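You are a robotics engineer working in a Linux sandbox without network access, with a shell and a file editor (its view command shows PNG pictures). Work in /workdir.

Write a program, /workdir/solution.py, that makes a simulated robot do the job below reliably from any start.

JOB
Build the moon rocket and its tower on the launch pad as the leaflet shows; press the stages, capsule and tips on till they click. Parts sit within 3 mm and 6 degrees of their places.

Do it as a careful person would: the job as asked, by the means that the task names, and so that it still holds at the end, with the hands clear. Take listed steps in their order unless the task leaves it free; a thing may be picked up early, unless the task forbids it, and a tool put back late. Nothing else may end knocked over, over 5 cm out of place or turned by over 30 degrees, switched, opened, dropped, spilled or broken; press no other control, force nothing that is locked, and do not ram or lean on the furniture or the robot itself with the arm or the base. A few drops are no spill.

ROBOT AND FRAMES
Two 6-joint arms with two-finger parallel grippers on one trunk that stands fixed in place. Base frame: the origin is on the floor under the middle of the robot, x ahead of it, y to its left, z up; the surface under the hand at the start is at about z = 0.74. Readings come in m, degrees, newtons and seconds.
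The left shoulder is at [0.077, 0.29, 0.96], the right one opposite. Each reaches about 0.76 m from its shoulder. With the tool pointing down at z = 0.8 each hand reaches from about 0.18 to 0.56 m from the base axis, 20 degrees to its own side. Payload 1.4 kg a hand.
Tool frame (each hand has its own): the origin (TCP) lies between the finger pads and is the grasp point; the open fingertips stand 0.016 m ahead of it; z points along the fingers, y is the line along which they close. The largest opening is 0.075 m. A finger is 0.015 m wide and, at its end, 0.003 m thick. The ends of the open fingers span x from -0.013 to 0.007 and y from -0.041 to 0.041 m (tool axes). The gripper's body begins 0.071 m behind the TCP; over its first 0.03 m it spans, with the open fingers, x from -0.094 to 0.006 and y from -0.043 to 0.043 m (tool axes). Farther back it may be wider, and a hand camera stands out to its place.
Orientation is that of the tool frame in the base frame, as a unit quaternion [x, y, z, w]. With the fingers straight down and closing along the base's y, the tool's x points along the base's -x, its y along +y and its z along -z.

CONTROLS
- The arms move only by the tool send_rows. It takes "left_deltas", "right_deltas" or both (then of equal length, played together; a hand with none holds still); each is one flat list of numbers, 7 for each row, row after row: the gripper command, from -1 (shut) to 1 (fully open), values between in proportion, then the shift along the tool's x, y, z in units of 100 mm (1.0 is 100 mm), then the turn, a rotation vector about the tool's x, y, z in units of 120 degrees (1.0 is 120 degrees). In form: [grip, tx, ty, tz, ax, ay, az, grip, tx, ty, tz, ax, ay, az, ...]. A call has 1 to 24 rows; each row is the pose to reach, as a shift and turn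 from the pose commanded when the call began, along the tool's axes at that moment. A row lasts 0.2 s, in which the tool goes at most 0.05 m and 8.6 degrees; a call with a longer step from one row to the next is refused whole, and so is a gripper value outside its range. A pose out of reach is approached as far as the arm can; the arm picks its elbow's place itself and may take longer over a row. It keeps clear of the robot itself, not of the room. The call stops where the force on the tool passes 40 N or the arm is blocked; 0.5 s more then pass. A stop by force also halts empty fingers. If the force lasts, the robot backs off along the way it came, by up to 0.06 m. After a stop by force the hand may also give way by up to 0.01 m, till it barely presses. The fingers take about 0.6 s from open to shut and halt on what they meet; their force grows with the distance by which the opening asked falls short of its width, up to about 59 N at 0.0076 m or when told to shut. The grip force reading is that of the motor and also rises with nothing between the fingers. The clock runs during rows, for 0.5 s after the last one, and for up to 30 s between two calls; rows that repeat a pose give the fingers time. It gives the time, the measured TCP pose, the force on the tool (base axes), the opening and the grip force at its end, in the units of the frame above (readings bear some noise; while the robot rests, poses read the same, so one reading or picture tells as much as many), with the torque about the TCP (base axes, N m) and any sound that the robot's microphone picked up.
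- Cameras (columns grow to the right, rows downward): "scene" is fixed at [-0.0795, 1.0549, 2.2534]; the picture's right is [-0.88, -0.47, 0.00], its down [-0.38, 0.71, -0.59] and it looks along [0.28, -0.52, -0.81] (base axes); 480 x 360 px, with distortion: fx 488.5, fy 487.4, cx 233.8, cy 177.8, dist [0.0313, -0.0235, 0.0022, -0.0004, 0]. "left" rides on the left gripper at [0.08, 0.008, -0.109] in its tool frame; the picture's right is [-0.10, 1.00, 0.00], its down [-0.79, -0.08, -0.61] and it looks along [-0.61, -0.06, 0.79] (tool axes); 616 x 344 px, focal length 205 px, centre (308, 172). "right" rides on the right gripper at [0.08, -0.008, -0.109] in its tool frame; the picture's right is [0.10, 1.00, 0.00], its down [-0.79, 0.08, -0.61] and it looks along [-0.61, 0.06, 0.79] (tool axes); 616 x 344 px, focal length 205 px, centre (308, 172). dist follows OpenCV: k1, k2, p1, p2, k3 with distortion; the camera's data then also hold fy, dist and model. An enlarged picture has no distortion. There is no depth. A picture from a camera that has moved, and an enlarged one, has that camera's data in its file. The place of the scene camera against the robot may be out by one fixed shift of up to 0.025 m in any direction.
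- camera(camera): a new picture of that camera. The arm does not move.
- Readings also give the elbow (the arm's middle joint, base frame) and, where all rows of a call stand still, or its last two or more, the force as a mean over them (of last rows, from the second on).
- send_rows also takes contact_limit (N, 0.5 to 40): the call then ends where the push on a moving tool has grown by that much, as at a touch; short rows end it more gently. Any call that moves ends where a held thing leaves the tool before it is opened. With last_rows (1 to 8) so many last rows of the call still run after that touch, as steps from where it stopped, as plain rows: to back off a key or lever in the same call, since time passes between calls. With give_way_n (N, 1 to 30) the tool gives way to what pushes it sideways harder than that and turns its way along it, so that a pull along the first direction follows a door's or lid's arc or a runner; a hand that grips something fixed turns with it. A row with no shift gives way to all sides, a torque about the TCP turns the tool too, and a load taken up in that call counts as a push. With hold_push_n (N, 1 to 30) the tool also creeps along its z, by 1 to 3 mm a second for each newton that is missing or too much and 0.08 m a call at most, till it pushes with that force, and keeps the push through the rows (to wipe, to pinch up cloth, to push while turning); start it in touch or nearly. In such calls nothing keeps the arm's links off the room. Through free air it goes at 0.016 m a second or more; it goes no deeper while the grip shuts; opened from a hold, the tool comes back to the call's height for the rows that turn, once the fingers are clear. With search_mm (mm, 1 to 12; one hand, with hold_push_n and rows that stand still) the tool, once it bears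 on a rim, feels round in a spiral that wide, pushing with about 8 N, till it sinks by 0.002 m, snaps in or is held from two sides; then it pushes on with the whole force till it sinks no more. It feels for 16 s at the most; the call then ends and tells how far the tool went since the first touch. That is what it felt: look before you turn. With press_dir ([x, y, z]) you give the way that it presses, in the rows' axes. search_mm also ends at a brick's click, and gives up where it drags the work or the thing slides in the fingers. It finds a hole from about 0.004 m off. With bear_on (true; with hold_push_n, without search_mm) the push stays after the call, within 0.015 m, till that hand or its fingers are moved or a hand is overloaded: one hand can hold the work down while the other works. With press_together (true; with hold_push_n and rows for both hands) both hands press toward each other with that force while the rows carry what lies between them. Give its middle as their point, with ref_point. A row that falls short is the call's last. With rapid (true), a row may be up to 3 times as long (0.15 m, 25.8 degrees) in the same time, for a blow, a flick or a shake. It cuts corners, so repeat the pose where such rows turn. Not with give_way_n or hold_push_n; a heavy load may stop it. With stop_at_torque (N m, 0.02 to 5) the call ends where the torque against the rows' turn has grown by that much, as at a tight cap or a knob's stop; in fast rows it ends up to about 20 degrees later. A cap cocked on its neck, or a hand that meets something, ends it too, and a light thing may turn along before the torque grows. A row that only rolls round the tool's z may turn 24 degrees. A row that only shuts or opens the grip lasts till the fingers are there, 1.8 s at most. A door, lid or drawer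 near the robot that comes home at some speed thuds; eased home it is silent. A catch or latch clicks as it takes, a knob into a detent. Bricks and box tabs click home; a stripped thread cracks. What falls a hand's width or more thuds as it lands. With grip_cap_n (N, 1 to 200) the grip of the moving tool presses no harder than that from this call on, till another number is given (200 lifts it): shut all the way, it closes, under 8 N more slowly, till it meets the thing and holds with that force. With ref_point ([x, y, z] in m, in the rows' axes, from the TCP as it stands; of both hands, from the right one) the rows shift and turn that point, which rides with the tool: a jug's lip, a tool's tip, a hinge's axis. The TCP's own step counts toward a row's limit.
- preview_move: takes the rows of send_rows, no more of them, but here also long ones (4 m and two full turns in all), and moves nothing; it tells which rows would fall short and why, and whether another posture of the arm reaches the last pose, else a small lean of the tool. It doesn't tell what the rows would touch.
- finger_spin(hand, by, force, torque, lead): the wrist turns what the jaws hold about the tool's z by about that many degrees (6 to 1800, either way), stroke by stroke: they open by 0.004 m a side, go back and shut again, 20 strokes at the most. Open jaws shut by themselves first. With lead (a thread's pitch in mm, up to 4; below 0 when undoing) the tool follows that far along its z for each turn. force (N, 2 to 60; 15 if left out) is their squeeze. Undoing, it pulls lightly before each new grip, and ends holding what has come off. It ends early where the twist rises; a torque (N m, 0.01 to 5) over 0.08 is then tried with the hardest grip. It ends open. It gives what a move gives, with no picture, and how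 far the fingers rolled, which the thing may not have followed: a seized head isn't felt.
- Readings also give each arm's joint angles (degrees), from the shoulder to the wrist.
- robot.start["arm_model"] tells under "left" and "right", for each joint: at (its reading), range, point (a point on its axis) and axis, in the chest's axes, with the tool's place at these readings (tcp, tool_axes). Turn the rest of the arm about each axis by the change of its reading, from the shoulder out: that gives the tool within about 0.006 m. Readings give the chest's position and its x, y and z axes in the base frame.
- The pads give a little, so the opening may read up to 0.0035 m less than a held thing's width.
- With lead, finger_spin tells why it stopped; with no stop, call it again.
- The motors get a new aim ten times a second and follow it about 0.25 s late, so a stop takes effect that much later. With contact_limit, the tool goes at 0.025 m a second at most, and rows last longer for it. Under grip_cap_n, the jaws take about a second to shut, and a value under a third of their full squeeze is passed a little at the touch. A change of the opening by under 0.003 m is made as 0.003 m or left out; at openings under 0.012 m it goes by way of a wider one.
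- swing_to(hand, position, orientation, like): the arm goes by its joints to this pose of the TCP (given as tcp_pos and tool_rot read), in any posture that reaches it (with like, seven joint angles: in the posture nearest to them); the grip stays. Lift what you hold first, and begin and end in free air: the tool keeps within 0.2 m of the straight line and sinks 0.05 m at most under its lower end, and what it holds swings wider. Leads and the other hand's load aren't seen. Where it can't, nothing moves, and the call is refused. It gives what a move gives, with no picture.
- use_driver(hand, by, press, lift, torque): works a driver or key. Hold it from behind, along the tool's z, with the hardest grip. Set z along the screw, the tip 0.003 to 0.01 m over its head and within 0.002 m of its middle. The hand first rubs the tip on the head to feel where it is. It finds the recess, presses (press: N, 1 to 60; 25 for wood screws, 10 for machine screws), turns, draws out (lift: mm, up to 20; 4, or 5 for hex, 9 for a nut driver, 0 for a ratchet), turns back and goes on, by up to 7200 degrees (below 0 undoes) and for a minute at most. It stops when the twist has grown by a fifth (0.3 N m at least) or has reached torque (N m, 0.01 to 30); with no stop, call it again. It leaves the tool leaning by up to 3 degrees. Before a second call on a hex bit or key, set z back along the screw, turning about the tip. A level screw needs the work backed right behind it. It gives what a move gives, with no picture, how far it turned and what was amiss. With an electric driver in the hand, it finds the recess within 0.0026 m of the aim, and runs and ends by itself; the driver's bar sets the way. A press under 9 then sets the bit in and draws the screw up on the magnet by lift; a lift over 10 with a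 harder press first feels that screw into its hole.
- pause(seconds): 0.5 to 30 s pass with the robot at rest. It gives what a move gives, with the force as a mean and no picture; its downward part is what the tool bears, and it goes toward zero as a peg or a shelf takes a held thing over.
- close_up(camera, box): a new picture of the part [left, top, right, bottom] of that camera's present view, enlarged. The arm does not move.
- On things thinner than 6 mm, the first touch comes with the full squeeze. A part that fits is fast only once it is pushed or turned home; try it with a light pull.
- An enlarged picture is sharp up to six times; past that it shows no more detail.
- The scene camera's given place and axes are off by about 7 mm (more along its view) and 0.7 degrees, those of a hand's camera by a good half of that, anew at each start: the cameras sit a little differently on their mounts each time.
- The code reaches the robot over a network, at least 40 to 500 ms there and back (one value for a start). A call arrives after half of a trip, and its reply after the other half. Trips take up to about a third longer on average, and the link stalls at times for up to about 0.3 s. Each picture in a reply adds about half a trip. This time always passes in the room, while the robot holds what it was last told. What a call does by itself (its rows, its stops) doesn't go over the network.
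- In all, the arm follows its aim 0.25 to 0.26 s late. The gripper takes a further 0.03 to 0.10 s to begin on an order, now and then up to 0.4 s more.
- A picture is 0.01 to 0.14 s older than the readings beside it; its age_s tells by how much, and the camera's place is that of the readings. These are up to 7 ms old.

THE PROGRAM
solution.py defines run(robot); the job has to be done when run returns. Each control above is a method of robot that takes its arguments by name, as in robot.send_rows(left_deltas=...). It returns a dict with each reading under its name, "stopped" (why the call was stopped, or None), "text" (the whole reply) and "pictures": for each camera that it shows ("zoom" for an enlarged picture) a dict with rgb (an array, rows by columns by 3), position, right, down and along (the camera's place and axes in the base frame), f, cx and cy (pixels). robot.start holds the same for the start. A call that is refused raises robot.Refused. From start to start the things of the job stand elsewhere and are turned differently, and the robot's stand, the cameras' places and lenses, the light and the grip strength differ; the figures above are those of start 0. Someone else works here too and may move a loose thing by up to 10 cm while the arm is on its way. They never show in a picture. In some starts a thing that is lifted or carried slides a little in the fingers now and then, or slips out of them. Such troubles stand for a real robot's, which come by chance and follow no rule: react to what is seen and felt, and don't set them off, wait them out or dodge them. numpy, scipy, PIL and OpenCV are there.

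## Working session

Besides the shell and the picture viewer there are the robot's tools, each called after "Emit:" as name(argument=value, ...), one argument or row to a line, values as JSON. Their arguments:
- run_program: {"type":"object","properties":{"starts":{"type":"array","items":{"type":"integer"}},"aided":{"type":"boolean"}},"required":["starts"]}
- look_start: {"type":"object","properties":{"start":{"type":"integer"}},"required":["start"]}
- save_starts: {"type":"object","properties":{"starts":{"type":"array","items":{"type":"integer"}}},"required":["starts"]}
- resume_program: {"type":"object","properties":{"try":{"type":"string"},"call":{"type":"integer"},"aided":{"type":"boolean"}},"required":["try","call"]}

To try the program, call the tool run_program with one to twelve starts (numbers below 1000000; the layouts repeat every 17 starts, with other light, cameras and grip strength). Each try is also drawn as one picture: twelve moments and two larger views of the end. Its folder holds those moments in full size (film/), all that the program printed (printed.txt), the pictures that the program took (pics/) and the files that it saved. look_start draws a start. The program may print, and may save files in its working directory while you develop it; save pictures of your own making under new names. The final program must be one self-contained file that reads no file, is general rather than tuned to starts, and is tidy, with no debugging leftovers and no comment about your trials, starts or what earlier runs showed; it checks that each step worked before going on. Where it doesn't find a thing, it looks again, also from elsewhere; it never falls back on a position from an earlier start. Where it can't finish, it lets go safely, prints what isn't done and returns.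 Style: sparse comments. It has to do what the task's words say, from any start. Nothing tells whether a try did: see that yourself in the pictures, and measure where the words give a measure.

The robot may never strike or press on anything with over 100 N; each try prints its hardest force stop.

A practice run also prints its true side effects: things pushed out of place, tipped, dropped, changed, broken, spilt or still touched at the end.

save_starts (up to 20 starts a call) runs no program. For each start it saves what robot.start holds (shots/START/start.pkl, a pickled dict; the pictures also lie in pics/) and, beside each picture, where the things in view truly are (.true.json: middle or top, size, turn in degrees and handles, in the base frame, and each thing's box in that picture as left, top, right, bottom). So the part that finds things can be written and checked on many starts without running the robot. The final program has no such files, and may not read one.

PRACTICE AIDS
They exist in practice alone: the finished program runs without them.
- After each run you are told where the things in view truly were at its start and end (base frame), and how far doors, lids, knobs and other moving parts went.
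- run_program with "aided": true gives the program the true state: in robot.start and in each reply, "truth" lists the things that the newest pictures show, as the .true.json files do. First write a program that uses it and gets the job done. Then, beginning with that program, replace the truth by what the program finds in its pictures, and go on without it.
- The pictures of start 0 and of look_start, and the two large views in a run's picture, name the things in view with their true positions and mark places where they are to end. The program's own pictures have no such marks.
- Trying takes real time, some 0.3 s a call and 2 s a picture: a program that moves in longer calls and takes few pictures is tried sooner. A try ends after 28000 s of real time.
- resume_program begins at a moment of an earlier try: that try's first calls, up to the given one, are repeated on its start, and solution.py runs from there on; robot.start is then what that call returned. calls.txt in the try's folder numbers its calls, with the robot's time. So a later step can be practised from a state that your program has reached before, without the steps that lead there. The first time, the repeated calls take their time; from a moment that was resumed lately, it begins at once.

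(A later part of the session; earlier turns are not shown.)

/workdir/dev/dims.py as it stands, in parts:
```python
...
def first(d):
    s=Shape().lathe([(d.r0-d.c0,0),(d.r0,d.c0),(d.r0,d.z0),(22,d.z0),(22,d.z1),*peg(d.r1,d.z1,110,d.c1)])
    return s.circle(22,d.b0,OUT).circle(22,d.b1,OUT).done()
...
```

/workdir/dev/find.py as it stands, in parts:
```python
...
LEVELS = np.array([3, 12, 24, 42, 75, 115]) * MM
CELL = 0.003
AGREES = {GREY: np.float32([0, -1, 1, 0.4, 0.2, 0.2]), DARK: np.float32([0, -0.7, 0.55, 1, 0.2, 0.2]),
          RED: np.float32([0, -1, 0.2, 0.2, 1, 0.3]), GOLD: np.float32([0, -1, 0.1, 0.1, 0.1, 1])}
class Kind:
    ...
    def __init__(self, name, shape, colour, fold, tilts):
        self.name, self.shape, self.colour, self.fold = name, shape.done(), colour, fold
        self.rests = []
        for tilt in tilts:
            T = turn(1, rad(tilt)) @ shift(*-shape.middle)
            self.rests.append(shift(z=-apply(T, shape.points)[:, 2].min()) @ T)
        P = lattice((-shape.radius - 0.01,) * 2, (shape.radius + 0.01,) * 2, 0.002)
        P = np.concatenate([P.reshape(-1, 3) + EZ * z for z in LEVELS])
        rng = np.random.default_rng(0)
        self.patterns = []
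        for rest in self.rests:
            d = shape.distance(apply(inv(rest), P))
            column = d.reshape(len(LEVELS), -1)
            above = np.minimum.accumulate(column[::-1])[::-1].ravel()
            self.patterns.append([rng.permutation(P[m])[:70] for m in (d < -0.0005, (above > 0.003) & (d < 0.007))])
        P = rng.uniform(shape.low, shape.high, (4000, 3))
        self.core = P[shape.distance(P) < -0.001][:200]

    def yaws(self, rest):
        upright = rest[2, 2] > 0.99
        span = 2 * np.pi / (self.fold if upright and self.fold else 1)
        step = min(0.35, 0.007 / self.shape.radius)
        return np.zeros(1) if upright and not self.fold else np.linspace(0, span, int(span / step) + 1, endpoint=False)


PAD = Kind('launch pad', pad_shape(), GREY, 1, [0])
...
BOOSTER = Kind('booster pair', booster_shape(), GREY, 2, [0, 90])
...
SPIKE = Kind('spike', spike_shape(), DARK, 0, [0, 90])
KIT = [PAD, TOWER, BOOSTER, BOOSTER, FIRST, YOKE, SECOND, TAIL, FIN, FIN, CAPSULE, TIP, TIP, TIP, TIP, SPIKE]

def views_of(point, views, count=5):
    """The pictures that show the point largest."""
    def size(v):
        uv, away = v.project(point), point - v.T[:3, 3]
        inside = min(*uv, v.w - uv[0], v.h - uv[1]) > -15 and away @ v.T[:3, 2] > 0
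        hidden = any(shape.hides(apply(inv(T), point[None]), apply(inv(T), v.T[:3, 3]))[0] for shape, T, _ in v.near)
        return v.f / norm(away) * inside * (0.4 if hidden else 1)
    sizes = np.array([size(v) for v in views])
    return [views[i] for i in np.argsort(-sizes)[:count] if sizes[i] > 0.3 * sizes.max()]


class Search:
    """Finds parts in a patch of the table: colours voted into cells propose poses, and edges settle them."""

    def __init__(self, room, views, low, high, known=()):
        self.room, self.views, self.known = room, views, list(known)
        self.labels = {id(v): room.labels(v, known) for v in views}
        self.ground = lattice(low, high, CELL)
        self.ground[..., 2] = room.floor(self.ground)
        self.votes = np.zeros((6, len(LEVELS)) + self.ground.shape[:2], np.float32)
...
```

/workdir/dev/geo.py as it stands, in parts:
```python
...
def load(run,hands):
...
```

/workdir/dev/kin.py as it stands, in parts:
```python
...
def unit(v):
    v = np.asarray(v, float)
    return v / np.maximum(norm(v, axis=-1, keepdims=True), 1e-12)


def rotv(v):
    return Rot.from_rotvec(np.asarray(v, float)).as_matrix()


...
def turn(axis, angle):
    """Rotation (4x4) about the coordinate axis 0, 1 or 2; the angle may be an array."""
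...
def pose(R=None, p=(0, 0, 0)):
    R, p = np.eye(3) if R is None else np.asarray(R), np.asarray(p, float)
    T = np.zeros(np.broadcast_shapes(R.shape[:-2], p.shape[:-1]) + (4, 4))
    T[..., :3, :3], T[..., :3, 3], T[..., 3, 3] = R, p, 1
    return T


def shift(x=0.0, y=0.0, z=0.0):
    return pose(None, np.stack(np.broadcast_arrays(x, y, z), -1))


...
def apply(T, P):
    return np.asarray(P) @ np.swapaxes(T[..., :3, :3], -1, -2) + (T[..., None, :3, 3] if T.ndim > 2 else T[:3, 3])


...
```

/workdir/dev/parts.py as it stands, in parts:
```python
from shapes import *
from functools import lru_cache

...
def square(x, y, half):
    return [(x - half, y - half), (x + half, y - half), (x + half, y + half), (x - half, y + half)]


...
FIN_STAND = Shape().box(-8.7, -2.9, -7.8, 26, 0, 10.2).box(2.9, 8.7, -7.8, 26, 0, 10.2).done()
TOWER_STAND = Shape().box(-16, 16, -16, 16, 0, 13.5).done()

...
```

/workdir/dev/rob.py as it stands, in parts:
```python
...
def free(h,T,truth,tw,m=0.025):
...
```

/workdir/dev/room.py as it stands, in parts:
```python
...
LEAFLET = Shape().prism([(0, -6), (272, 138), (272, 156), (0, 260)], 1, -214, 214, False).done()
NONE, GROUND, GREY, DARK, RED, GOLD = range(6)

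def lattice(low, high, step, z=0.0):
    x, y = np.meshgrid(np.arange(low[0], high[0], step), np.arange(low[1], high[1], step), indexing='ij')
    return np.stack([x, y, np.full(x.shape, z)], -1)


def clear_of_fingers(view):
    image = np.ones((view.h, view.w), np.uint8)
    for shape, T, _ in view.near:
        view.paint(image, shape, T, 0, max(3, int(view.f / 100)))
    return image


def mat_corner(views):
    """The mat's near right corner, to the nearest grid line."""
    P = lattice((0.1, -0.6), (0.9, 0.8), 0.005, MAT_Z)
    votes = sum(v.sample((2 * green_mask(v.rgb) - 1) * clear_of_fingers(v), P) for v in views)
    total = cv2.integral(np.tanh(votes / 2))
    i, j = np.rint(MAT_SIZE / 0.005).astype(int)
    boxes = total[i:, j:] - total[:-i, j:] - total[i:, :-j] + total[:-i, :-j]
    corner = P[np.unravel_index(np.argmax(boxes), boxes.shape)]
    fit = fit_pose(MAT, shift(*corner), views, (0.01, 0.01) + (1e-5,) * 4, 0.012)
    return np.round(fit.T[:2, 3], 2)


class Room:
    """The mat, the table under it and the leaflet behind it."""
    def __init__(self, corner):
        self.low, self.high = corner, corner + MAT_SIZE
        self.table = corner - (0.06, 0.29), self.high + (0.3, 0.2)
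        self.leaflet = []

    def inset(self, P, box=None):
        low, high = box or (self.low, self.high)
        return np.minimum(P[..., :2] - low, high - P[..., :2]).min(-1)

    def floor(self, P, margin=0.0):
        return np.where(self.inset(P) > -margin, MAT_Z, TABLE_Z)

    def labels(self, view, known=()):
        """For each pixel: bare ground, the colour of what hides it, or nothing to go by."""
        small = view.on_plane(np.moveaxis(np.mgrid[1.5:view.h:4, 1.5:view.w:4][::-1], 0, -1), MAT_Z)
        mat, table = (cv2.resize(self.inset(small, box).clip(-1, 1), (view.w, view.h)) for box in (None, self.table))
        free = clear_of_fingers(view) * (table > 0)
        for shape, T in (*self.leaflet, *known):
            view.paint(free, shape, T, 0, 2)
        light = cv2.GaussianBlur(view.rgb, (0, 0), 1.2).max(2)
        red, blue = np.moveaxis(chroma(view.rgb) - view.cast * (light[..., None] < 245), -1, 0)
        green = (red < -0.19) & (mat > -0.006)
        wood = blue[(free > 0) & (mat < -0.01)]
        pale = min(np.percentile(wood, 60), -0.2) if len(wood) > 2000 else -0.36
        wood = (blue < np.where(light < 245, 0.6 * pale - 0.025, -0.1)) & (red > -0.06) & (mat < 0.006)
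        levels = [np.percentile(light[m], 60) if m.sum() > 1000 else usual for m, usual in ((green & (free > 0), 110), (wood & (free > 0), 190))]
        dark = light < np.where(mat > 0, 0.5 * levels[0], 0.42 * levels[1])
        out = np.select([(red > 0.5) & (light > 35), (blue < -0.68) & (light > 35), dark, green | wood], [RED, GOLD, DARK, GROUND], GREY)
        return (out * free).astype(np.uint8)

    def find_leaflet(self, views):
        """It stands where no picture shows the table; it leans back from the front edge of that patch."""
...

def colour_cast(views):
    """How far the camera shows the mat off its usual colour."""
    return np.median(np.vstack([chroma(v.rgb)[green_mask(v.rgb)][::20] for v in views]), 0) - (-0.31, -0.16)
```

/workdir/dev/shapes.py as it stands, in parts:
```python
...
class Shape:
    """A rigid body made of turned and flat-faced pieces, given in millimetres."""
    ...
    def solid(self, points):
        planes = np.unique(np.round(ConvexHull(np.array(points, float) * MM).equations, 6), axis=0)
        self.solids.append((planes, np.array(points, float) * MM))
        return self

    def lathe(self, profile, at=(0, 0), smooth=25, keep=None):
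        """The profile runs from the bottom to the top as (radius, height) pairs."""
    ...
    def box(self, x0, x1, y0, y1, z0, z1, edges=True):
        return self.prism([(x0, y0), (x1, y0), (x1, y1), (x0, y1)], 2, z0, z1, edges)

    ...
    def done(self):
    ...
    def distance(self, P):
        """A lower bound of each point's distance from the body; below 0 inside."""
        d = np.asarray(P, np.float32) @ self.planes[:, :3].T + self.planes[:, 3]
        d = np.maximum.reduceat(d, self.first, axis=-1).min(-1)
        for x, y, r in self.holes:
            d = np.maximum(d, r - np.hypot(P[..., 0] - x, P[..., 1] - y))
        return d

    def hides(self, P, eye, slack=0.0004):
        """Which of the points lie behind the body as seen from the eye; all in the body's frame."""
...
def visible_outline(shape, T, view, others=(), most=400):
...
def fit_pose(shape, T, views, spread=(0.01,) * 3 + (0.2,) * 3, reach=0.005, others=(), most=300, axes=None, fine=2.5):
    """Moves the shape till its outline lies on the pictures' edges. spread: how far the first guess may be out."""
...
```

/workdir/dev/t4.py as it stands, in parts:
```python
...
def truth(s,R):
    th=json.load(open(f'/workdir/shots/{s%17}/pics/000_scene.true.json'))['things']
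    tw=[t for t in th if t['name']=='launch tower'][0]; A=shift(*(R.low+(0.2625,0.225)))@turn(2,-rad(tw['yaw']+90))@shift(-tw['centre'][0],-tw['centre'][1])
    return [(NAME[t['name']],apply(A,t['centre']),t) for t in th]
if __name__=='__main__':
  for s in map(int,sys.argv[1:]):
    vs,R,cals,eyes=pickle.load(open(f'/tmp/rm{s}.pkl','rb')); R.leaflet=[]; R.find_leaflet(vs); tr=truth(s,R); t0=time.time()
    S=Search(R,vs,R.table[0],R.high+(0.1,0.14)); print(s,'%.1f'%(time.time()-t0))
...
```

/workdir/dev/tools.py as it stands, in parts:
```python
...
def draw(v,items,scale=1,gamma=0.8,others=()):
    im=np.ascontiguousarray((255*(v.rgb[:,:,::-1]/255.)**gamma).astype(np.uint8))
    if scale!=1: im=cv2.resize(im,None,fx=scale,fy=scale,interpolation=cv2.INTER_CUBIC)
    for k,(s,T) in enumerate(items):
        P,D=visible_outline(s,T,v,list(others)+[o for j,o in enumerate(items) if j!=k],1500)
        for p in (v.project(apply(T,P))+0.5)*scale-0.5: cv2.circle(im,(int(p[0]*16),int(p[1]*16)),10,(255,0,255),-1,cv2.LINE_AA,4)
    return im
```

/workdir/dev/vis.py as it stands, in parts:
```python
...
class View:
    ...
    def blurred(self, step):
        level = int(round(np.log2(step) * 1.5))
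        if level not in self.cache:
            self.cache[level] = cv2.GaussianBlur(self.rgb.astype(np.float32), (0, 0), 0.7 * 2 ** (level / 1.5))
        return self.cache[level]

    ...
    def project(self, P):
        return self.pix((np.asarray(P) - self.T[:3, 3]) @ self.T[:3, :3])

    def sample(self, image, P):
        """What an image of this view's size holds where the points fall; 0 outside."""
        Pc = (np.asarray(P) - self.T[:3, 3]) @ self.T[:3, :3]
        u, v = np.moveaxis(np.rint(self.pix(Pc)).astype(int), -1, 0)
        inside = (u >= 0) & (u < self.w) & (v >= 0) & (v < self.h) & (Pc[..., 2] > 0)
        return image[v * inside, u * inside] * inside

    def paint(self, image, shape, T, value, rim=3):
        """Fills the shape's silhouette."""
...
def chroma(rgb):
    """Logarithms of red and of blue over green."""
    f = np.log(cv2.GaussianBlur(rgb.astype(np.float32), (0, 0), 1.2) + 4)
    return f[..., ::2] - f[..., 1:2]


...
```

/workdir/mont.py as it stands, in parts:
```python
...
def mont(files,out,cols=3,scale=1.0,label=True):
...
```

```bash
cd /workdir/dev; python3 - <<'E'
s=open('find.py').read()
a=s.index("class Search:")
s=s[:a]+'''def overlap(kind, T, others):
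    return max([(shape.distance(apply(inv(To) @ T, kind.core)) < -0.001).mean() for shape, To in others] + [0])


class Search:
    """Finds parts in a patch of the table: colours voted into cells propose poses, and edges settle them."""

    def __init__(self, room, views, low, high, known=()):
        self.room, self.views, self.known = room, views, list(known)
        self.ground = lattice(np.maximum(low, room.table[0]), np.minimum(high, room.high + (0.13, 0.2)), CELL)
        self.ground[..., 2] = room.floor(self.ground)

    def vote(self):
        self.labels = {id(v): self.room.labels(v, self.known) for v in self.views}
        self.votes = np.zeros((6, len(LEVELS)) + self.ground.shape[:2], np.float32)
        cells = np.ones(self.ground.shape[:2], bool)
        for level, z in enumerate(LEVELS):
            seen = np.array([v.sample(self.labels[id(v)], self.ground[cells] + EZ * z) for v in self.views])
            self.votes[:, level, cells] = [(seen == label).sum(0) for label in range(6)]
            if level == 0:
                cells = cv2.dilate(np.uint8(self.votes[2:, 0].sum(0) > self.votes[GROUND, 0]), np.ones((9, 9))) > 0
                self.votes[GROUND, 1:, ~cells] = 1

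    def proposals(self, kind, count):
        seen, ground = self.votes[1:].sum(0), self.votes[GROUND] + 0.3 * self.votes[DARK]
        inside = (np.tensordot(AGREES[kind.colour], self.votes, 1) + 0.05) / (seen + 0.2)
        outside = (np.minimum(seen, 1.5 * ground) + 0.12) / (seen + 0.2)
        likely = cv2.dilate(np.uint8(inside[:2].max(0) > 0.35), np.ones((11, 11) if kind.shape.holes else (3, 3))) > 0
        for shape, T in self.known:
            near = likely & (norm(self.ground - apply(T, shape.middle), axis=-1) < shape.radius + 0.02)
            likely[near] = shape.distance(apply(inv(T), self.ground[near] + EZ * 0.01)) > 0.004
        rim = int(kind.shape.radius / CELL) + 6
        maps = [np.pad(m, ((0, 0), (rim, rim), (rim, rim)), constant_values=c) for m, c in ((inside, 0), (outside, 0.6))]
        i, j = np.nonzero(likely)
        flat, found = np.ravel_multi_index((0 * i, i + rim, j + rim), maps[0].shape), []
        for rest, pattern in zip(kind.rests, kind.patterns):
            for yaw in kind.yaws(rest):
                cells, score = np.arange(len(flat)), 0
                for values, P, weight in zip(maps, pattern, (1, 0.8)):
                    u, v = np.rint(apply(turn(2, yaw), P)[:, :2] / CELL).astype(int).T
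                    steps = (np.searchsorted(LEVELS, P[:, 2]) * values.shape[1] + u) * values.shape[2] + v
                    mean = values.ravel()[flat[cells, None] + steps].mean(1)
                    cells, score = cells[mean > 0.1], (score + weight * mean)[mean > 0.1]
                found += [(score[k], self.ground[i[cells[k]], j[cells[k]]], yaw, rest) for k in np.argsort(-score)[:150]]
        found.sort(key=lambda f: -f[0])
        places, alive, chosen = np.array([f[1] for f in found]), np.ones(len(found), bool), []
        while alive.any() and len(chosen) < count:
            _, at, yaw, rest = found[np.argmax(alive)]
            alive &= norm(places - at, axis=1) > 0.008 + 0.2 * kind.shape.radius
            chosen.append(shift(*at) @ turn(2, yaw) @ rest)
        return chosen

    def judge(self, kind, T, views):
        fit = fit_pose(kind.shape, T, views, (0.006, 0.006, 0.003, 0.12, 0.12, 0.2), 0.007, self.known, 200)
        seen = np.concatenate([v.sample(self.labels[id(v)], apply(fit.T, kind.core)) for v in views])
        colour = AGREES[kind.colour][seen].clip(0).sum() / max((seen != NONE).sum(), 30)
        middle, lowest = apply(fit.T, kind.shape.middle), apply(fit.T, kind.shape.points)[:, 2].min()
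        sound = TABLE_Z - 0.005 < lowest < self.room.floor(middle, 0.03) + 0.006 and overlap(kind, fit.T, self.known) < 0.1
        fit.margin = fit.score * min(1, colour / 0.65) * min(1, fit.count / 60) * sound - kind.need
        return fit

    def settle(self, kind, T, thorough):
        """The best fit near the pose T, trying other turns and rests too."""
        views = views_of(apply(T, kind.shape.middle), self.views)
        if not views:
            return None
        best = self.judge(kind, T, views)
        for _ in range(2):
            middle = apply(best.T, kind.shape.middle)
            poses = [best.T, shift(*middle) @ turn(2, np.pi) @ shift(*-middle) @ best.T]
            if thorough and best.margin < 0.2:
                foot = shift(*middle[:2], self.room.floor(middle))
                poses += [foot @ turn(2, yaw) @ rest for rest in kind.rests for yaw in kind.yaws(rest)[::2] + 0.2 * _]
            best = max([best] + [self.judge(kind, P, views) for P in poses], key=lambda f: f.margin)
            if not thorough:
                break
        return best

    def find(self, kinds):
        """Poses for as many of the kinds as can be found; the surest are taken first."""
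        missing, found = list(kinds), []
        for margin, count in ((0.2, 4), (0.1, 6), (0.05, 10), (0, 10)):
            if missing:
                self.vote()
            for kind in dict.fromkeys(missing):
                wanted = missing.count(kind)
                fits = [self.settle(kind, T, False) for T in self.proposals(kind, count + 2 * (wanted - 1))]
                for fit in sorted(filter(None, fits), key=lambda f: -f.margin)[:wanted + 1]:
                    if kind in missing and overlap(kind, fit.T, self.known) < 0.1:
                        fit = self.settle(kind, fit.T, True) if fit.margin < 0.2 and margin < 0.2 else fit
                        if fit and fit.margin > margin:
                            missing.remove(kind)
                            found.append((kind, fit))
                            self.known.append((kind.shape, fit.T))
        return found
'''
s=s.replace("        self.rests = []\n","        self.need = 0.28 + 0.3 * np.exp(-shape.radius / 0.03)\n        self.rests = []\n")
open('find.py','w').write(s)
E
cat > t5.py <<'E'
from t4 import *
def check(found,tr):
    A=np.eye(4)
    for rep in range(3):
        pairs=[(apply(f.T,k.shape.middle),min([c for kk,c,t in tr if kk is k],key=lambda c:norm(apply(A,c)-apply(f.T,k.shape.middle)))) for k,f in found]
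        a,b=(np.array(x) for x in zip(*pairs)); ok=norm(a-apply(A,b),axis=1)<(0.04,0.015,0.006)[rep]; a,b=a[ok],b[ok]
        za,zb=((x-x.mean(0))@[1,1j,0] for x in (a,b)); A=shift(*a.mean(0)[:2])@turn(2,np.angle((za*zb.conj()).sum()))@shift(*-b.mean(0)[:2])
    txt=''
    for k,f in found:
        m=apply(f.T,k.shape.middle); d,t=min([(norm(apply(A,c)-m),t) for kk,c,t in tr if kk is k],key=lambda x:x[0]); dt=deg(np.arccos(f.T[2,2]))-t['tilt']
        if d>0.003 or abs(dt)>4 or f.margin<0.1: txt+=' [%s m%.2f d%.0f tilt %.0f/%d]'%(k.name,f.margin,d*1000,t['tilt']+dt,t['tilt'])
    miss=list(KIT)
    for k,f in found: miss.remove(k)
    return txt+' MISSING %s'%[k.name for k in miss]*bool(miss),A
if __name__=='__main__':
  for s in map(int,sys.argv[1:]):
    vs,R,cals,eyes=pickle.load(open(f'/tmp/rm{s}.pkl','rb')); R.leaflet=[]; R.find_leaflet(vs); tr=truth(s,R); t0=time.time()
    found=Search(R,vs,(0,-1),(1,1)).find(KIT); txt,A=check(found,tr)
    print(s,'%.0fs'%(time.time()-t0),txt,flush=True)
    pickle.dump(([(k.name,f.T) for k,f in found],R,cals,eyes),open(f'/tmp/fd{s}.pkl','wb'))
E
export OMP_NUM_THREADS=1 OPENBLAS_NUM_THREADS=1; (python3 t5.py 0 1 2 3 4 5 6 7 8 > /tmp/o1 &  python3 t5.py 9 10 11 12 13 14 15 16 >/tmp/o2; wait); cat /tmp/o1 /tmp/o2
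```

```text
0 22s  MISSING ['spike']
1 18s 
2 22s  [booster tip m0.32 d1 tilt 94/101] [booster tip m0.08 d1 tilt 101/101]
3 19s 
4 18s  [capsule m0.02 d2 tilt 6/16]
5 33s  [booster pair m0.21 d10 tilt 0/0] [second stage m0.01 d8 tilt 98/98]
6 44s  [spike m0.14 d4 tilt 91/91] [booster pair m0.09 d5 tilt 0/0] MISSING ['tail unit']
7 13s  [launch tower m0.30 d4 tilt 1/0]
8 13s 
9 14s 
10 16s  [launch tower m0.21 d3 tilt 0/0] [booster tip m0.29 d2 tilt 92/101] [spike m0.08 d14 tilt 92/90]
11 43s  [booster tip m0.36 d1 tilt 95/101] MISSING ['booster pair']
12 9s  [capsule m0.13 d19 tilt 129/0]
13 12s  [launch tower m0.22 d5 tilt 3/0] [capsule m0.12 d2 tilt 12/0] [booster tip m0.13 d3 tilt 114/129]
14 16s  [booster tip m0.40 d2 tilt 83/101] MISSING ['spike']
15 17s  [booster tip m0.43 d0 tilt 96/101] [fin m0.24 d4 tilt 3/0]
16 15s 
```

```bash
cd /workdir/dev; cat > t3.py <<'E'
from t5 import *
ims=[]
K={k.name:k for k in KIT}
class F: pass
for s,kind,which in ((0,SPIKE,0),(5,SECOND,0),(6,TAIL,0),(6,SPIKE,0),(10,SPIKE,0),(11,BOOSTER,1),(12,CAPSULE,0),(14,SPIKE,0)):
    vs,R,cals,eyes=pickle.load(open(f'/tmp/rm{s}.pkl','rb')); fd=pickle.load(open(f'/tmp/fd{s}.pkl','rb'))[0]; tr=truth(s,R); found=[]
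    for n,T in fd: f=F(); f.T=T; f.margin=1; found.append((K[n],f))
    A=check(found,tr)[1]; c=apply(A,[c for kk,c,t in tr if kk is kind][which]); row=[]
    for v in views_of(c,vs,5):
        u=v.project(c); im=draw(v,[(k.shape,f.T) for k,f in found],2); z=200 if kind is not BOOSTER else 500
        row.append(cv2.resize(cv2.getRectSubPix(im,(z,z),tuple((2*u).tolist())),(200,200)))
    ims+=row+[np.zeros((200,200,3),np.uint8)]*(5-len(row))
mont(ims,'../pics/a.png',10,0.9)
E
python3 t3.py
```

```text
(no output)
```

View /workdir/pics/a.png

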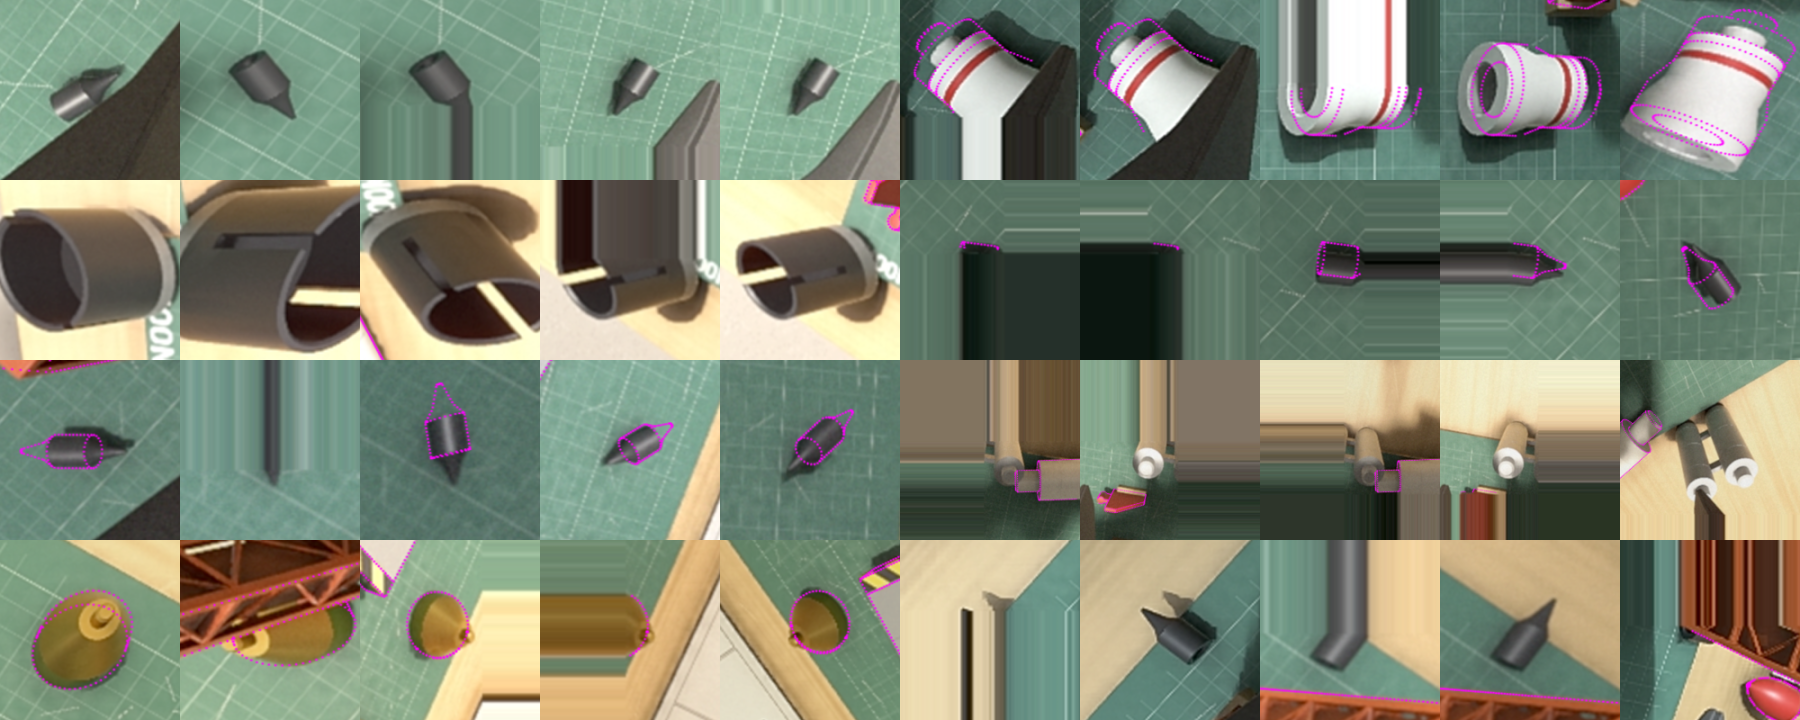

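```bash
cd /workdir/dev; python3 - <<'E'
s=open('find.py').read()
a=s.index("def views_of");b=s.index("def overlap")
s=s[:a]+'''def views_of(P, views, count=4):
    """The pictures that show most of the points largest, from so many camera places."""
    ranked = []
    for v in views:
        seen = v.sample(np.ones((v.h, v.w), bool), P)
        for shape, T, _ in v.near if seen.any() else ():
            seen &= ~shape.hides(apply(inv(T), P), apply(inv(T), v.T[:3, 3]))
        ranked.append((seen.mean() * v.f / norm(P.mean(0) - v.T[:3, 3]), seen, v))
    ranked.sort(key=lambda r: -r[0])
    shown, out = {}, []
    for size, seen, v in ranked:
        place = tuple(np.round(v.T[:3, 3], 3))
        if size > 0.2 * ranked[0][0] and (seen & ~shown.get(place, np.False_)).mean() > 0.2 and (place in shown or len(shown) < count):
            shown[place] = seen | shown.get(place, False)
            out.append(v)
    return out


class EdgeMap:
    """Edge strength by direction round a point, at about a millimetre a pixel."""

    def __init__(self, view, point, radius):
        self.view, self.centre, self.half = view, view.project(point), int(radius / MM * 1.2) + 4
        self.zoom = view.f * MM / max(0.03, (point - view.T[:3, 3]) @ view.T[:3, 2])
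        M = np.c_[np.eye(2) * self.zoom, self.centre - self.half * self.zoom]
        image = cv2.warpAffine(view.blurred(max(1, 1.2 * self.zoom)), M, (2 * self.half + 1,) * 2,
                               flags=cv2.INTER_LINEAR | cv2.WARP_INVERSE_MAP, borderMode=cv2.BORDER_REPLICATE)
        grad = np.stack(np.gradient(np.log(image + 18), axis=(0, 1))[::-1], -1)
        grad = grad * 2 - 1.2 * grad.mean(2, keepdims=True)
        z = ((grad[..., 0] + 1j * grad[..., 1]) ** 2).mean(2)
        power = np.abs(z) / (np.abs(z) + 0.05 ** 2)
        self.maps = []
        for k in range(8):
            m = cv2.dilate(np.float32(power * np.maximum(0, np.cos(np.angle(z) - k * np.pi / 4)) ** 2), np.ones((2, 2)))
            self.maps.append(cv2.GaussianBlur(m, (0, 0), 0.8) - 0.6 * cv2.blur(m, (15, 15)))
        self.maps = np.array(self.maps)

    def match(self, shape, T, steps, others):
        """Summed edge strength under the outline for each shift of the pose, and the number of points."""
        P, D = visible_outline(shape, T, self.view, others, 50)
        W, middle = apply(T, P), apply(T, shape.middle)
        uv = self.view.project(W)
        along = self.view.project(W + 1e-4 * D @ T[:3, :3].T) - uv
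        k = np.rint(np.arctan2(along[:, 0], -along[:, 1]) / (np.pi / 8)).astype(int) % 8
        at = (uv - self.centre + (self.view.project(middle + steps) - self.view.project(middle))[:, None]) / self.zoom
        u, v = np.moveaxis(np.rint(at + self.half).astype(int).clip(0, 2 * self.half), -1, 0)
        return self.maps[k, v, u].sum(1), len(P)


def slide(shape, poses, views, steps, others=()):
    """Each pose at the shift that lays it best on the edges, best first."""
    middles = np.array([apply(T, shape.middle) for T in poses])
    radius = shape.radius + norm(steps, axis=1).max() + norm(middles - middles.mean(0), axis=1).max()
    maps, out = [EdgeMap(v, middles.mean(0), radius) for v in views], []
    for T in poses:
        sums, counts = zip(*[m.match(shape, T, steps, others) for m in maps])
        score = sum(sums) / (sum(counts) + 20)
        out.append((score.max(), shift(*steps[np.argmax(score)]) @ T))
    return [T for _, T in sorted(out, key=lambda o: -o[0])]


'''+s[b:]
a=s.index("        places, alive, chosen")
s=s[:a]+'''        places, alive, spots = np.array([f[1] for f in found]), np.ones(len(found), bool), []
        while alive.any() and len(spots) < count:
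            apart = norm(places - places[np.argmax(alive)], axis=1)
            poses = {}
            for _, at, yaw, rest in (found[k] for k in np.nonzero(apart < 0.008 + 0.3 * kind.shape.radius)[0]):
                poses.setdefault((id(rest), yaw), (at, yaw, rest))
            alive &= apart > 0.01 + 0.3 * kind.shape.radius
            spots.append([shift(*at) @ turn(2, yaw) @ rest for at, yaw, rest in list(poses.values())[:20]])
        return spots

    def judge(self, kind, T, views):
        fit = fit_pose(kind.shape, T, views, (0.004, 0.004, 0.003, 0.12, 0.12, 0.2), 0.005, self.known, 200)
        seen = np.concatenate([v.sample(self.labels[id(v)], apply(fit.T, kind.core)) for v in views])
        colour = AGREES[kind.colour][seen].clip(0).sum() / max((seen != NONE).sum(), 30)
        middle, lowest = apply(fit.T, kind.shape.middle), apply(fit.T, kind.shape.points)[:, 2].min()
        sound = TABLE_Z - 0.005 < lowest < self.room.floor(middle, 0.03) + 0.006 and overlap(kind, fit.T, self.known) < 0.1
        fit.margin = fit.score * min(1, colour / 0.55) * min(1, fit.count / 60) * sound - kind.need
        return fit

    def astride(self, kind, T):
        """The pose on the other level and tipped over the mat's edge, where that is near."""
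        middle = apply(T, kind.shape.middle)
        if abs(self.room.inset(middle)) > 0.8 * kind.shape.radius or kind is PAD:
            return []
        out = unit([self.room.inset(middle - 1e-4 * e) - self.room.inset(middle) for e in np.eye(3)])
        foot = np.r_[middle[:2], self.room.floor(middle)]
        tipped = [pose(rotv(np.cross(EZ, out) * k * 0.004 / kind.shape.radius), (*foot[:2], TABLE_Z + 0.005)) for k in (1.5, 3)]
        return [P @ shift(*-foot) @ T for P in (*tipped, shift(*foot[:2], MAT_Z + TABLE_Z - foot[2]))]

    def settle(self, kind, poses):
        views = views_of(apply(poses[0], kind.core[:60]), self.views)
        if not views:
            return None
        steps = lattice((-0.009,) * 2, (0.01,) * 2, 0.0015).reshape(-1, 3)
        poses = slide(kind.shape, poses, views, steps, self.known)
        poses = slide(kind.shape, poses[:4] + [P for T in poses[:4] for P in self.astride(kind, T)], views, steps, self.known)
        best = max((self.judge(kind, T, views) for T in poses[:3]), key=lambda f: f.margin)
        return max(best, self.judge(kind, best.T, views), key=lambda f: f.margin)

    def find(self, kinds):
        """Poses for as many of the kinds as can be found; the surest are taken first."""
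        missing, found = list(kinds), []
        for sure, enough, count in ((0.2, 0.2, 2), (0.2, 0.1, 5), (0.1, 0, 10)):
            if missing:
                self.vote()
            for kind in dict.fromkeys(missing):
                fits = []
                for poses in self.proposals(kind, count + 2 * (missing.count(kind) - 1)):
                    if kind in missing and overlap(kind, poses[0], self.known) < 0.3:
                        fits += filter(None, [self.settle(kind, poses)])
                        self.accept(kind, fits, sure, missing, found)
                self.accept(kind, fits, enough, missing, found)
        return found

    def accept(self, kind, fits, margin, missing, found):
        for fit in sorted(fits, key=lambda f: -f.margin):
            if kind in missing and fit.margin > margin and overlap(kind, fit.T, self.known) < 0.1:
                missing.remove(kind)
                found.append((kind, fit))
                self.known.append((kind.shape, fit.T))
'''
open('find.py','w').write(s)
E
export OMP_NUM_THREADS=1 OPENBLAS_NUM_THREADS=1; (python3 t5.py 0 1 2 3 4 5 6 7 8 > /tmp/o1 &  python3 t5.py 9 10 11 12 13 14 15 16 >/tmp/o2; wait); cat /tmp/o1 /tmp/o2
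```

```text
0 14s 
1 15s 
2 16s 
3 13s 
4 13s  [capsule m0.01 d17 tilt 120/16]
5 16s 
6 13s  [capsule m0.04 d14 tilt 128/17]
7 15s  [capsule m0.05 d12 tilt 130/21]
8 7s 
9 11s 
10 15s  [booster tip m0.39 d0 tilt 97/101] [spike m0.14 d476 tilt 90/90]
11 19s  [booster tip m0.36 d0 tilt 96/101] MISSING ['booster pair']
12 9s 
13 8s 
14 14s 
15 11s 
16 9s 
```

```bash
cd /workdir/dev; python3 - <<'E'
s=open('find.py').read()
s=s.replace('''        poses = slide(kind.shape, poses[:4] + [P for T in poses[:4] for P in self.astride(kind, T)], views, steps, self.known)
''','''        poses = poses[:3] + list({round(T[2, 2], 2): T for T in poses[:2:-1]}.values())
        poses = slide(kind.shape, poses + [P for T in poses for P in self.astride(kind, T)], views, steps, self.known)
''')
s=s.replace('''for at, yaw, rest in list(poses.values())[:20]])''','''for k, (at, yaw, rest) in enumerate(poses.values()) if k < 20 or yaw == 0])''')
open('find.py','w').write(s)
E
cat > t3.py <<'E'
from t5 import *
ims=[]
K={k.name:k for k in KIT}
class F: pass
COL=np.array([[0,0,0],[60,110,40],[255,255,255],[90,90,90],[0,0,255],[0,220,255]],np.uint8)
for s,kind,which in ((10,SPIKE,0),(11,BOOSTER,1)):
    vs,R,cals,eyes=pickle.load(open(f'/tmp/rm{s}.pkl','rb')); R.leaflet=[]; R.find_leaflet(vs);fd=pickle.load(open(f'/tmp/fd{s}.pkl','rb'))[0]; tr=truth(s,R); found=[]
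    for n,T in fd: f=F(); f.T=T; f.margin=1; found.append((K[n],f))
    A=check(found,tr)[1]; c=apply(A,[c for kk,c,t in tr if kk is kind][which]); 
    S=Search(R,vs,(0,-1),(1,1),[(k.shape,f.T) for k,f in found if k is not SPIKE]); S.vote(); print(c)
    for p in S.proposals(kind,8): print(apply(p[0],kind.shape.middle), '%.2f'%S.settle(kind,p).margin)
    if kind is SPIKE: c=[f.T[:3,3] for k,f in found if k is SPIKE][0]
    row=[]
    for v in views_of(c+kind.core-kind.shape.middle,vs,5)[:5]:
        u=v.project(c); z=200 if kind is not BOOSTER else 500
        for im in (draw(v,[(k.shape,f.T) for k,f in found],2),cv2.resize(COL[R.labels(v)],None,fx=2,fy=2)): row.append(cv2.resize(cv2.getRectSubPix(im,(z,z),tuple((2*u).tolist())),(200,200)))
    ims+=row+[np.zeros((200,200,3),np.uint8)]*(10-len(row))
mont(ims,'../pics/a.png',10,0.9)
E
python3 t3.py
```

```text
[0.56 0.02 0.76]
[ 0.57 -0.11  0.76] -0.08
[ 0.57 -0.11  0.76] -0.02
[0.55 0.27 0.76] 0.03
[ 0.57 -0.12  0.76] -0.08
[ 0.57 -0.12  0.76] -0.11
[0.56 0.27 0.76] 0.03
[0.6  0.39 0.76] 0.07
[ 0.56 -0.1   0.76] -0.02
[0.41 0.51 0.81]
[0.72 0.65 0.75] -0.14
[0.71 0.66 0.75] -0.15
[0.63 0.65 0.75] -0.12
[0.7  0.65 0.75] -0.16
[0.61 0.65 0.75] -0.08
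[0.64 0.66 0.75] -0.12
[0.66 0.64 0.75] -0.17
[0.71 0.66 0.75] -0.14
```

View /workdir/pics/a.png

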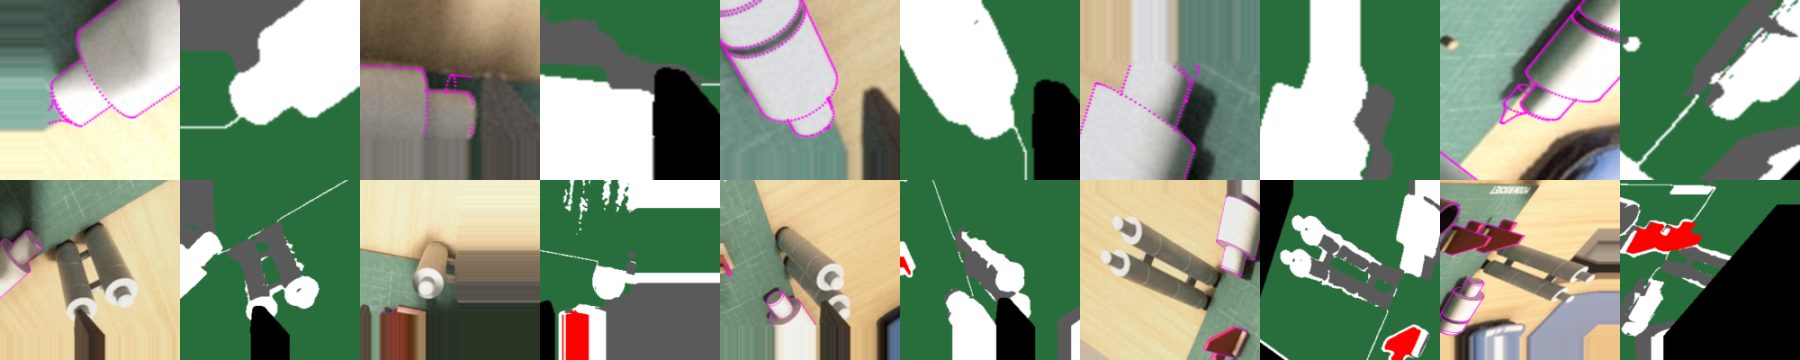

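```bash
cd /workdir/dev; python3 - <<'E'
s=open('find.py').read()
s=s.replace("GREY: np.float32([0, -1, 1, 0.4, 0.2, 0.2]), DARK: np.float32([0, -0.7, 0.55, 1, 0.2, 0.2])","GREY: np.float32([0, -0.8, 1, 0.7, 0.2, 0.2]), DARK: np.float32([0, -0.7, 0.8, 1, 0.2, 0.2])")
s=s.replace("self.votes, 1) + 0.05) / (seen + 0.2)","self.votes, 1) + 0.1) / (seen + 0.6)")
s=s.replace("(np.minimum(seen, 1.5 * ground) + 0.12) / (seen + 0.2)","(np.minimum(seen, 1.5 * ground) + 0.3) / (seen + 0.6)")
s=s.replace("0.005, self.known, 200)","0.005, self.screens(), 200)").replace("views, steps, self.known)","views, steps, self.screens())")
s=s.replace('''    def vote(self):''','''    def screens(self):
        return [(shape, T, -0.0012) for shape, T in self.known]

    def vote(self):''')
s=s.replace("(0.2, 0.1, 5), (0.1, 0, 10)","(0.2, 0.15, 5), (0.15, 0, 10)")
open('find.py','w').write(s)
s=open('room.py').read()
s=s.replace('''        green = (red''','''        cloth = cv2.morphologyEx(np.uint8((blue - red > 0.55) & (blue > 0.15)), cv2.MORPH_OPEN, np.ones((7, 7)))
        if cloth.any():
            cv2.fillConvexPoly(free, cv2.convexHull(cv2.findNonZero(cv2.dilate(cloth, np.ones((15, 15))))), 0)
        green = (red''')
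open('room.py','w').write(s)
E
export OMP_NUM_THREADS=1 OPENBLAS_NUM_THREADS=1; (python3 t5.py 0 1 2 3 4 5 6 7 8 > /tmp/o1 &  python3 t5.py 9 10 11 12 13 14 15 16 >/tmp/o2; wait); cat /tmp/o1 /tmp/o2
```

```text
0 10s 
1 15s 
2 21s 
3 11s 
4 8s 
5 9s 
6 7s 
7 11s 
8 7s 
9 15s 
10 11s  [booster tip m0.39 d0 tilt 97/101]
11 12s  [booster tip m0.36 d0 tilt 96/101]
12 10s 
13 8s 
14 10s 
15 10s 
16 8s 
```

```bash
cd /workdir/dev; python3 - <<'E'
s=open('room.py').read()
s=s.replace('''        cloth = cv2.morphologyEx(np.uint8((blue - red > 0.55) & (blue > 0.15)), cv2.MORPH_OPEN, np.ones((7, 7)))
        if cloth.any():
            cv2.fillConvexPoly(free, cv2.convexHull(cv2.findNonZero(cv2.dilate(cloth, np.ones((15, 15))))), 0)
''','''        free[cloth_mask(view, 7) > 0] = 0
''')
s=s.replace('''def mat_corner''','''def cloth_mask(view, rim=0):
    red, blue = np.moveaxis(chroma(view.rgb) - view.cast, -1, 0)
    mask = cv2.morphologyEx(np.uint8((blue - red > 0.55) & (blue > 0.15)), cv2.MORPH_OPEN, np.ones((7, 7)))
    if mask.any():
        cv2.fillConvexPoly(mask, cv2.convexHull(cv2.findNonZero(cv2.dilate(mask, np.ones((2 * rim + 1,) * 2)))), 1)
    return mask


def mat_corner''')
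s=s.replace('''        self.leaflet = []
''','''        self.leaflet = []
        self.fixtures = [(MAT_PEGS, shift(*corner, MAT_Z)), (WALL, shift(0, corner[1] - 0.325, TABLE_Z))]
''')
s=s.replace('''

def colour_cast''','''
    def find_cloth(self, views):
        P = lattice((self.low[0], self.high[1]), self.high + 0.3, 0.01, TABLE_Z + 0.015)
        seen = np.array([v.sample((1 + cloth_mask(v)) * clear_of_fingers(v), P) for v in views])
        patch = P[(seen == 2).sum(0) > 0.4 * (seen > 0).sum(0) + 0.5, :2] / MM
        if len(patch) > 20:
            pile = Shape().solid([(*p + rim, z) for p in patch for rim in square(0, 0, 10) for z in (0, 40)])
            self.fixtures.append((pile.done(), shift(z=TABLE_Z)))


def colour_cast''')
s=s.replace("NONE, GROUND","""WALL = Shape().box(0, 1200, -100, 0, -100, 800, False).done()
NONE, GROUND""",1)
open('room.py','w').write(s)
s=open('parts.py').read()
s=s.replace("TOWER_STAND = ","""MAT_PEGS = reduce(lambda s, at: s.lathe([(4, 0), (4, 9)], at), product((178, 212), (595, 685)), Shape()).done()
TOWER_STAND = """).replace("from functools import lru_cache","from functools import lru_cache, reduce\nfrom itertools import product")
open('parts.py','w').write(s)
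E
cat > t3.py <<'E'
from t5 import *
ims=[]
K={k.name:k for k in KIT}
for s in (0,5,15,6):
    vs,R0,cals,eyes=pickle.load(open(f'/tmp/rm{s}.pkl','rb')); R=Room(R0.low); R.find_leaflet(vs); R.find_cloth(vs); fd=pickle.load(open(f'/tmp/fd{s}.pkl','rb'))[0]
    items=[R.fixtures[0]]+[(FIN_STAND,T) for n,T in fd if n=='fin']+[(TOWER_STAND,T) for n,T in fd if n=='launch tower']+[(K[n].shape,T) for n,T in fd]
    for v in (vs[0+1],vs[12],vs[13],vs[9]):
        im=draw(v,items,1); o=v.paint(im.copy(),*R.fixtures[-1],(0,255,255),0); ims.append(cv2.addWeighted(im,.75,o,.25,0))
    print(R.fixtures[-1][0].low[:2]-R.high,R.fixtures[-1][0].high[:2]-R.high,[(T[:2,3]-R.low).round(4)*1000 for n,T in fd if n in('fin','launch tower')])
mont(ims,'../pics/a.png',4,0.75)
E
python3 t3.py
```

```text
[-0.01  0.08] [0.17 0.2 ] [array([259.8, 224.8]), array([ 70.1, 659.8]), array([ 70.4, 735.8])]
[-0.01  0.09] [0.3 0.3] [array([260. , 224.9]), array([ 70.2, 735.6]), array([ 69.9, 660.5])]
[-0.04  0.1 ] [0.18 0.3 ] [array([258.7, 224.6]), array([ 70. , 735.3]), array([ 70.1, 658.3])]
[-0.03  0.1 ] [0.16 0.26] [array([260.4, 224.9]), array([ 70. , 735.5]), array([ 70.4, 660.4])]
```

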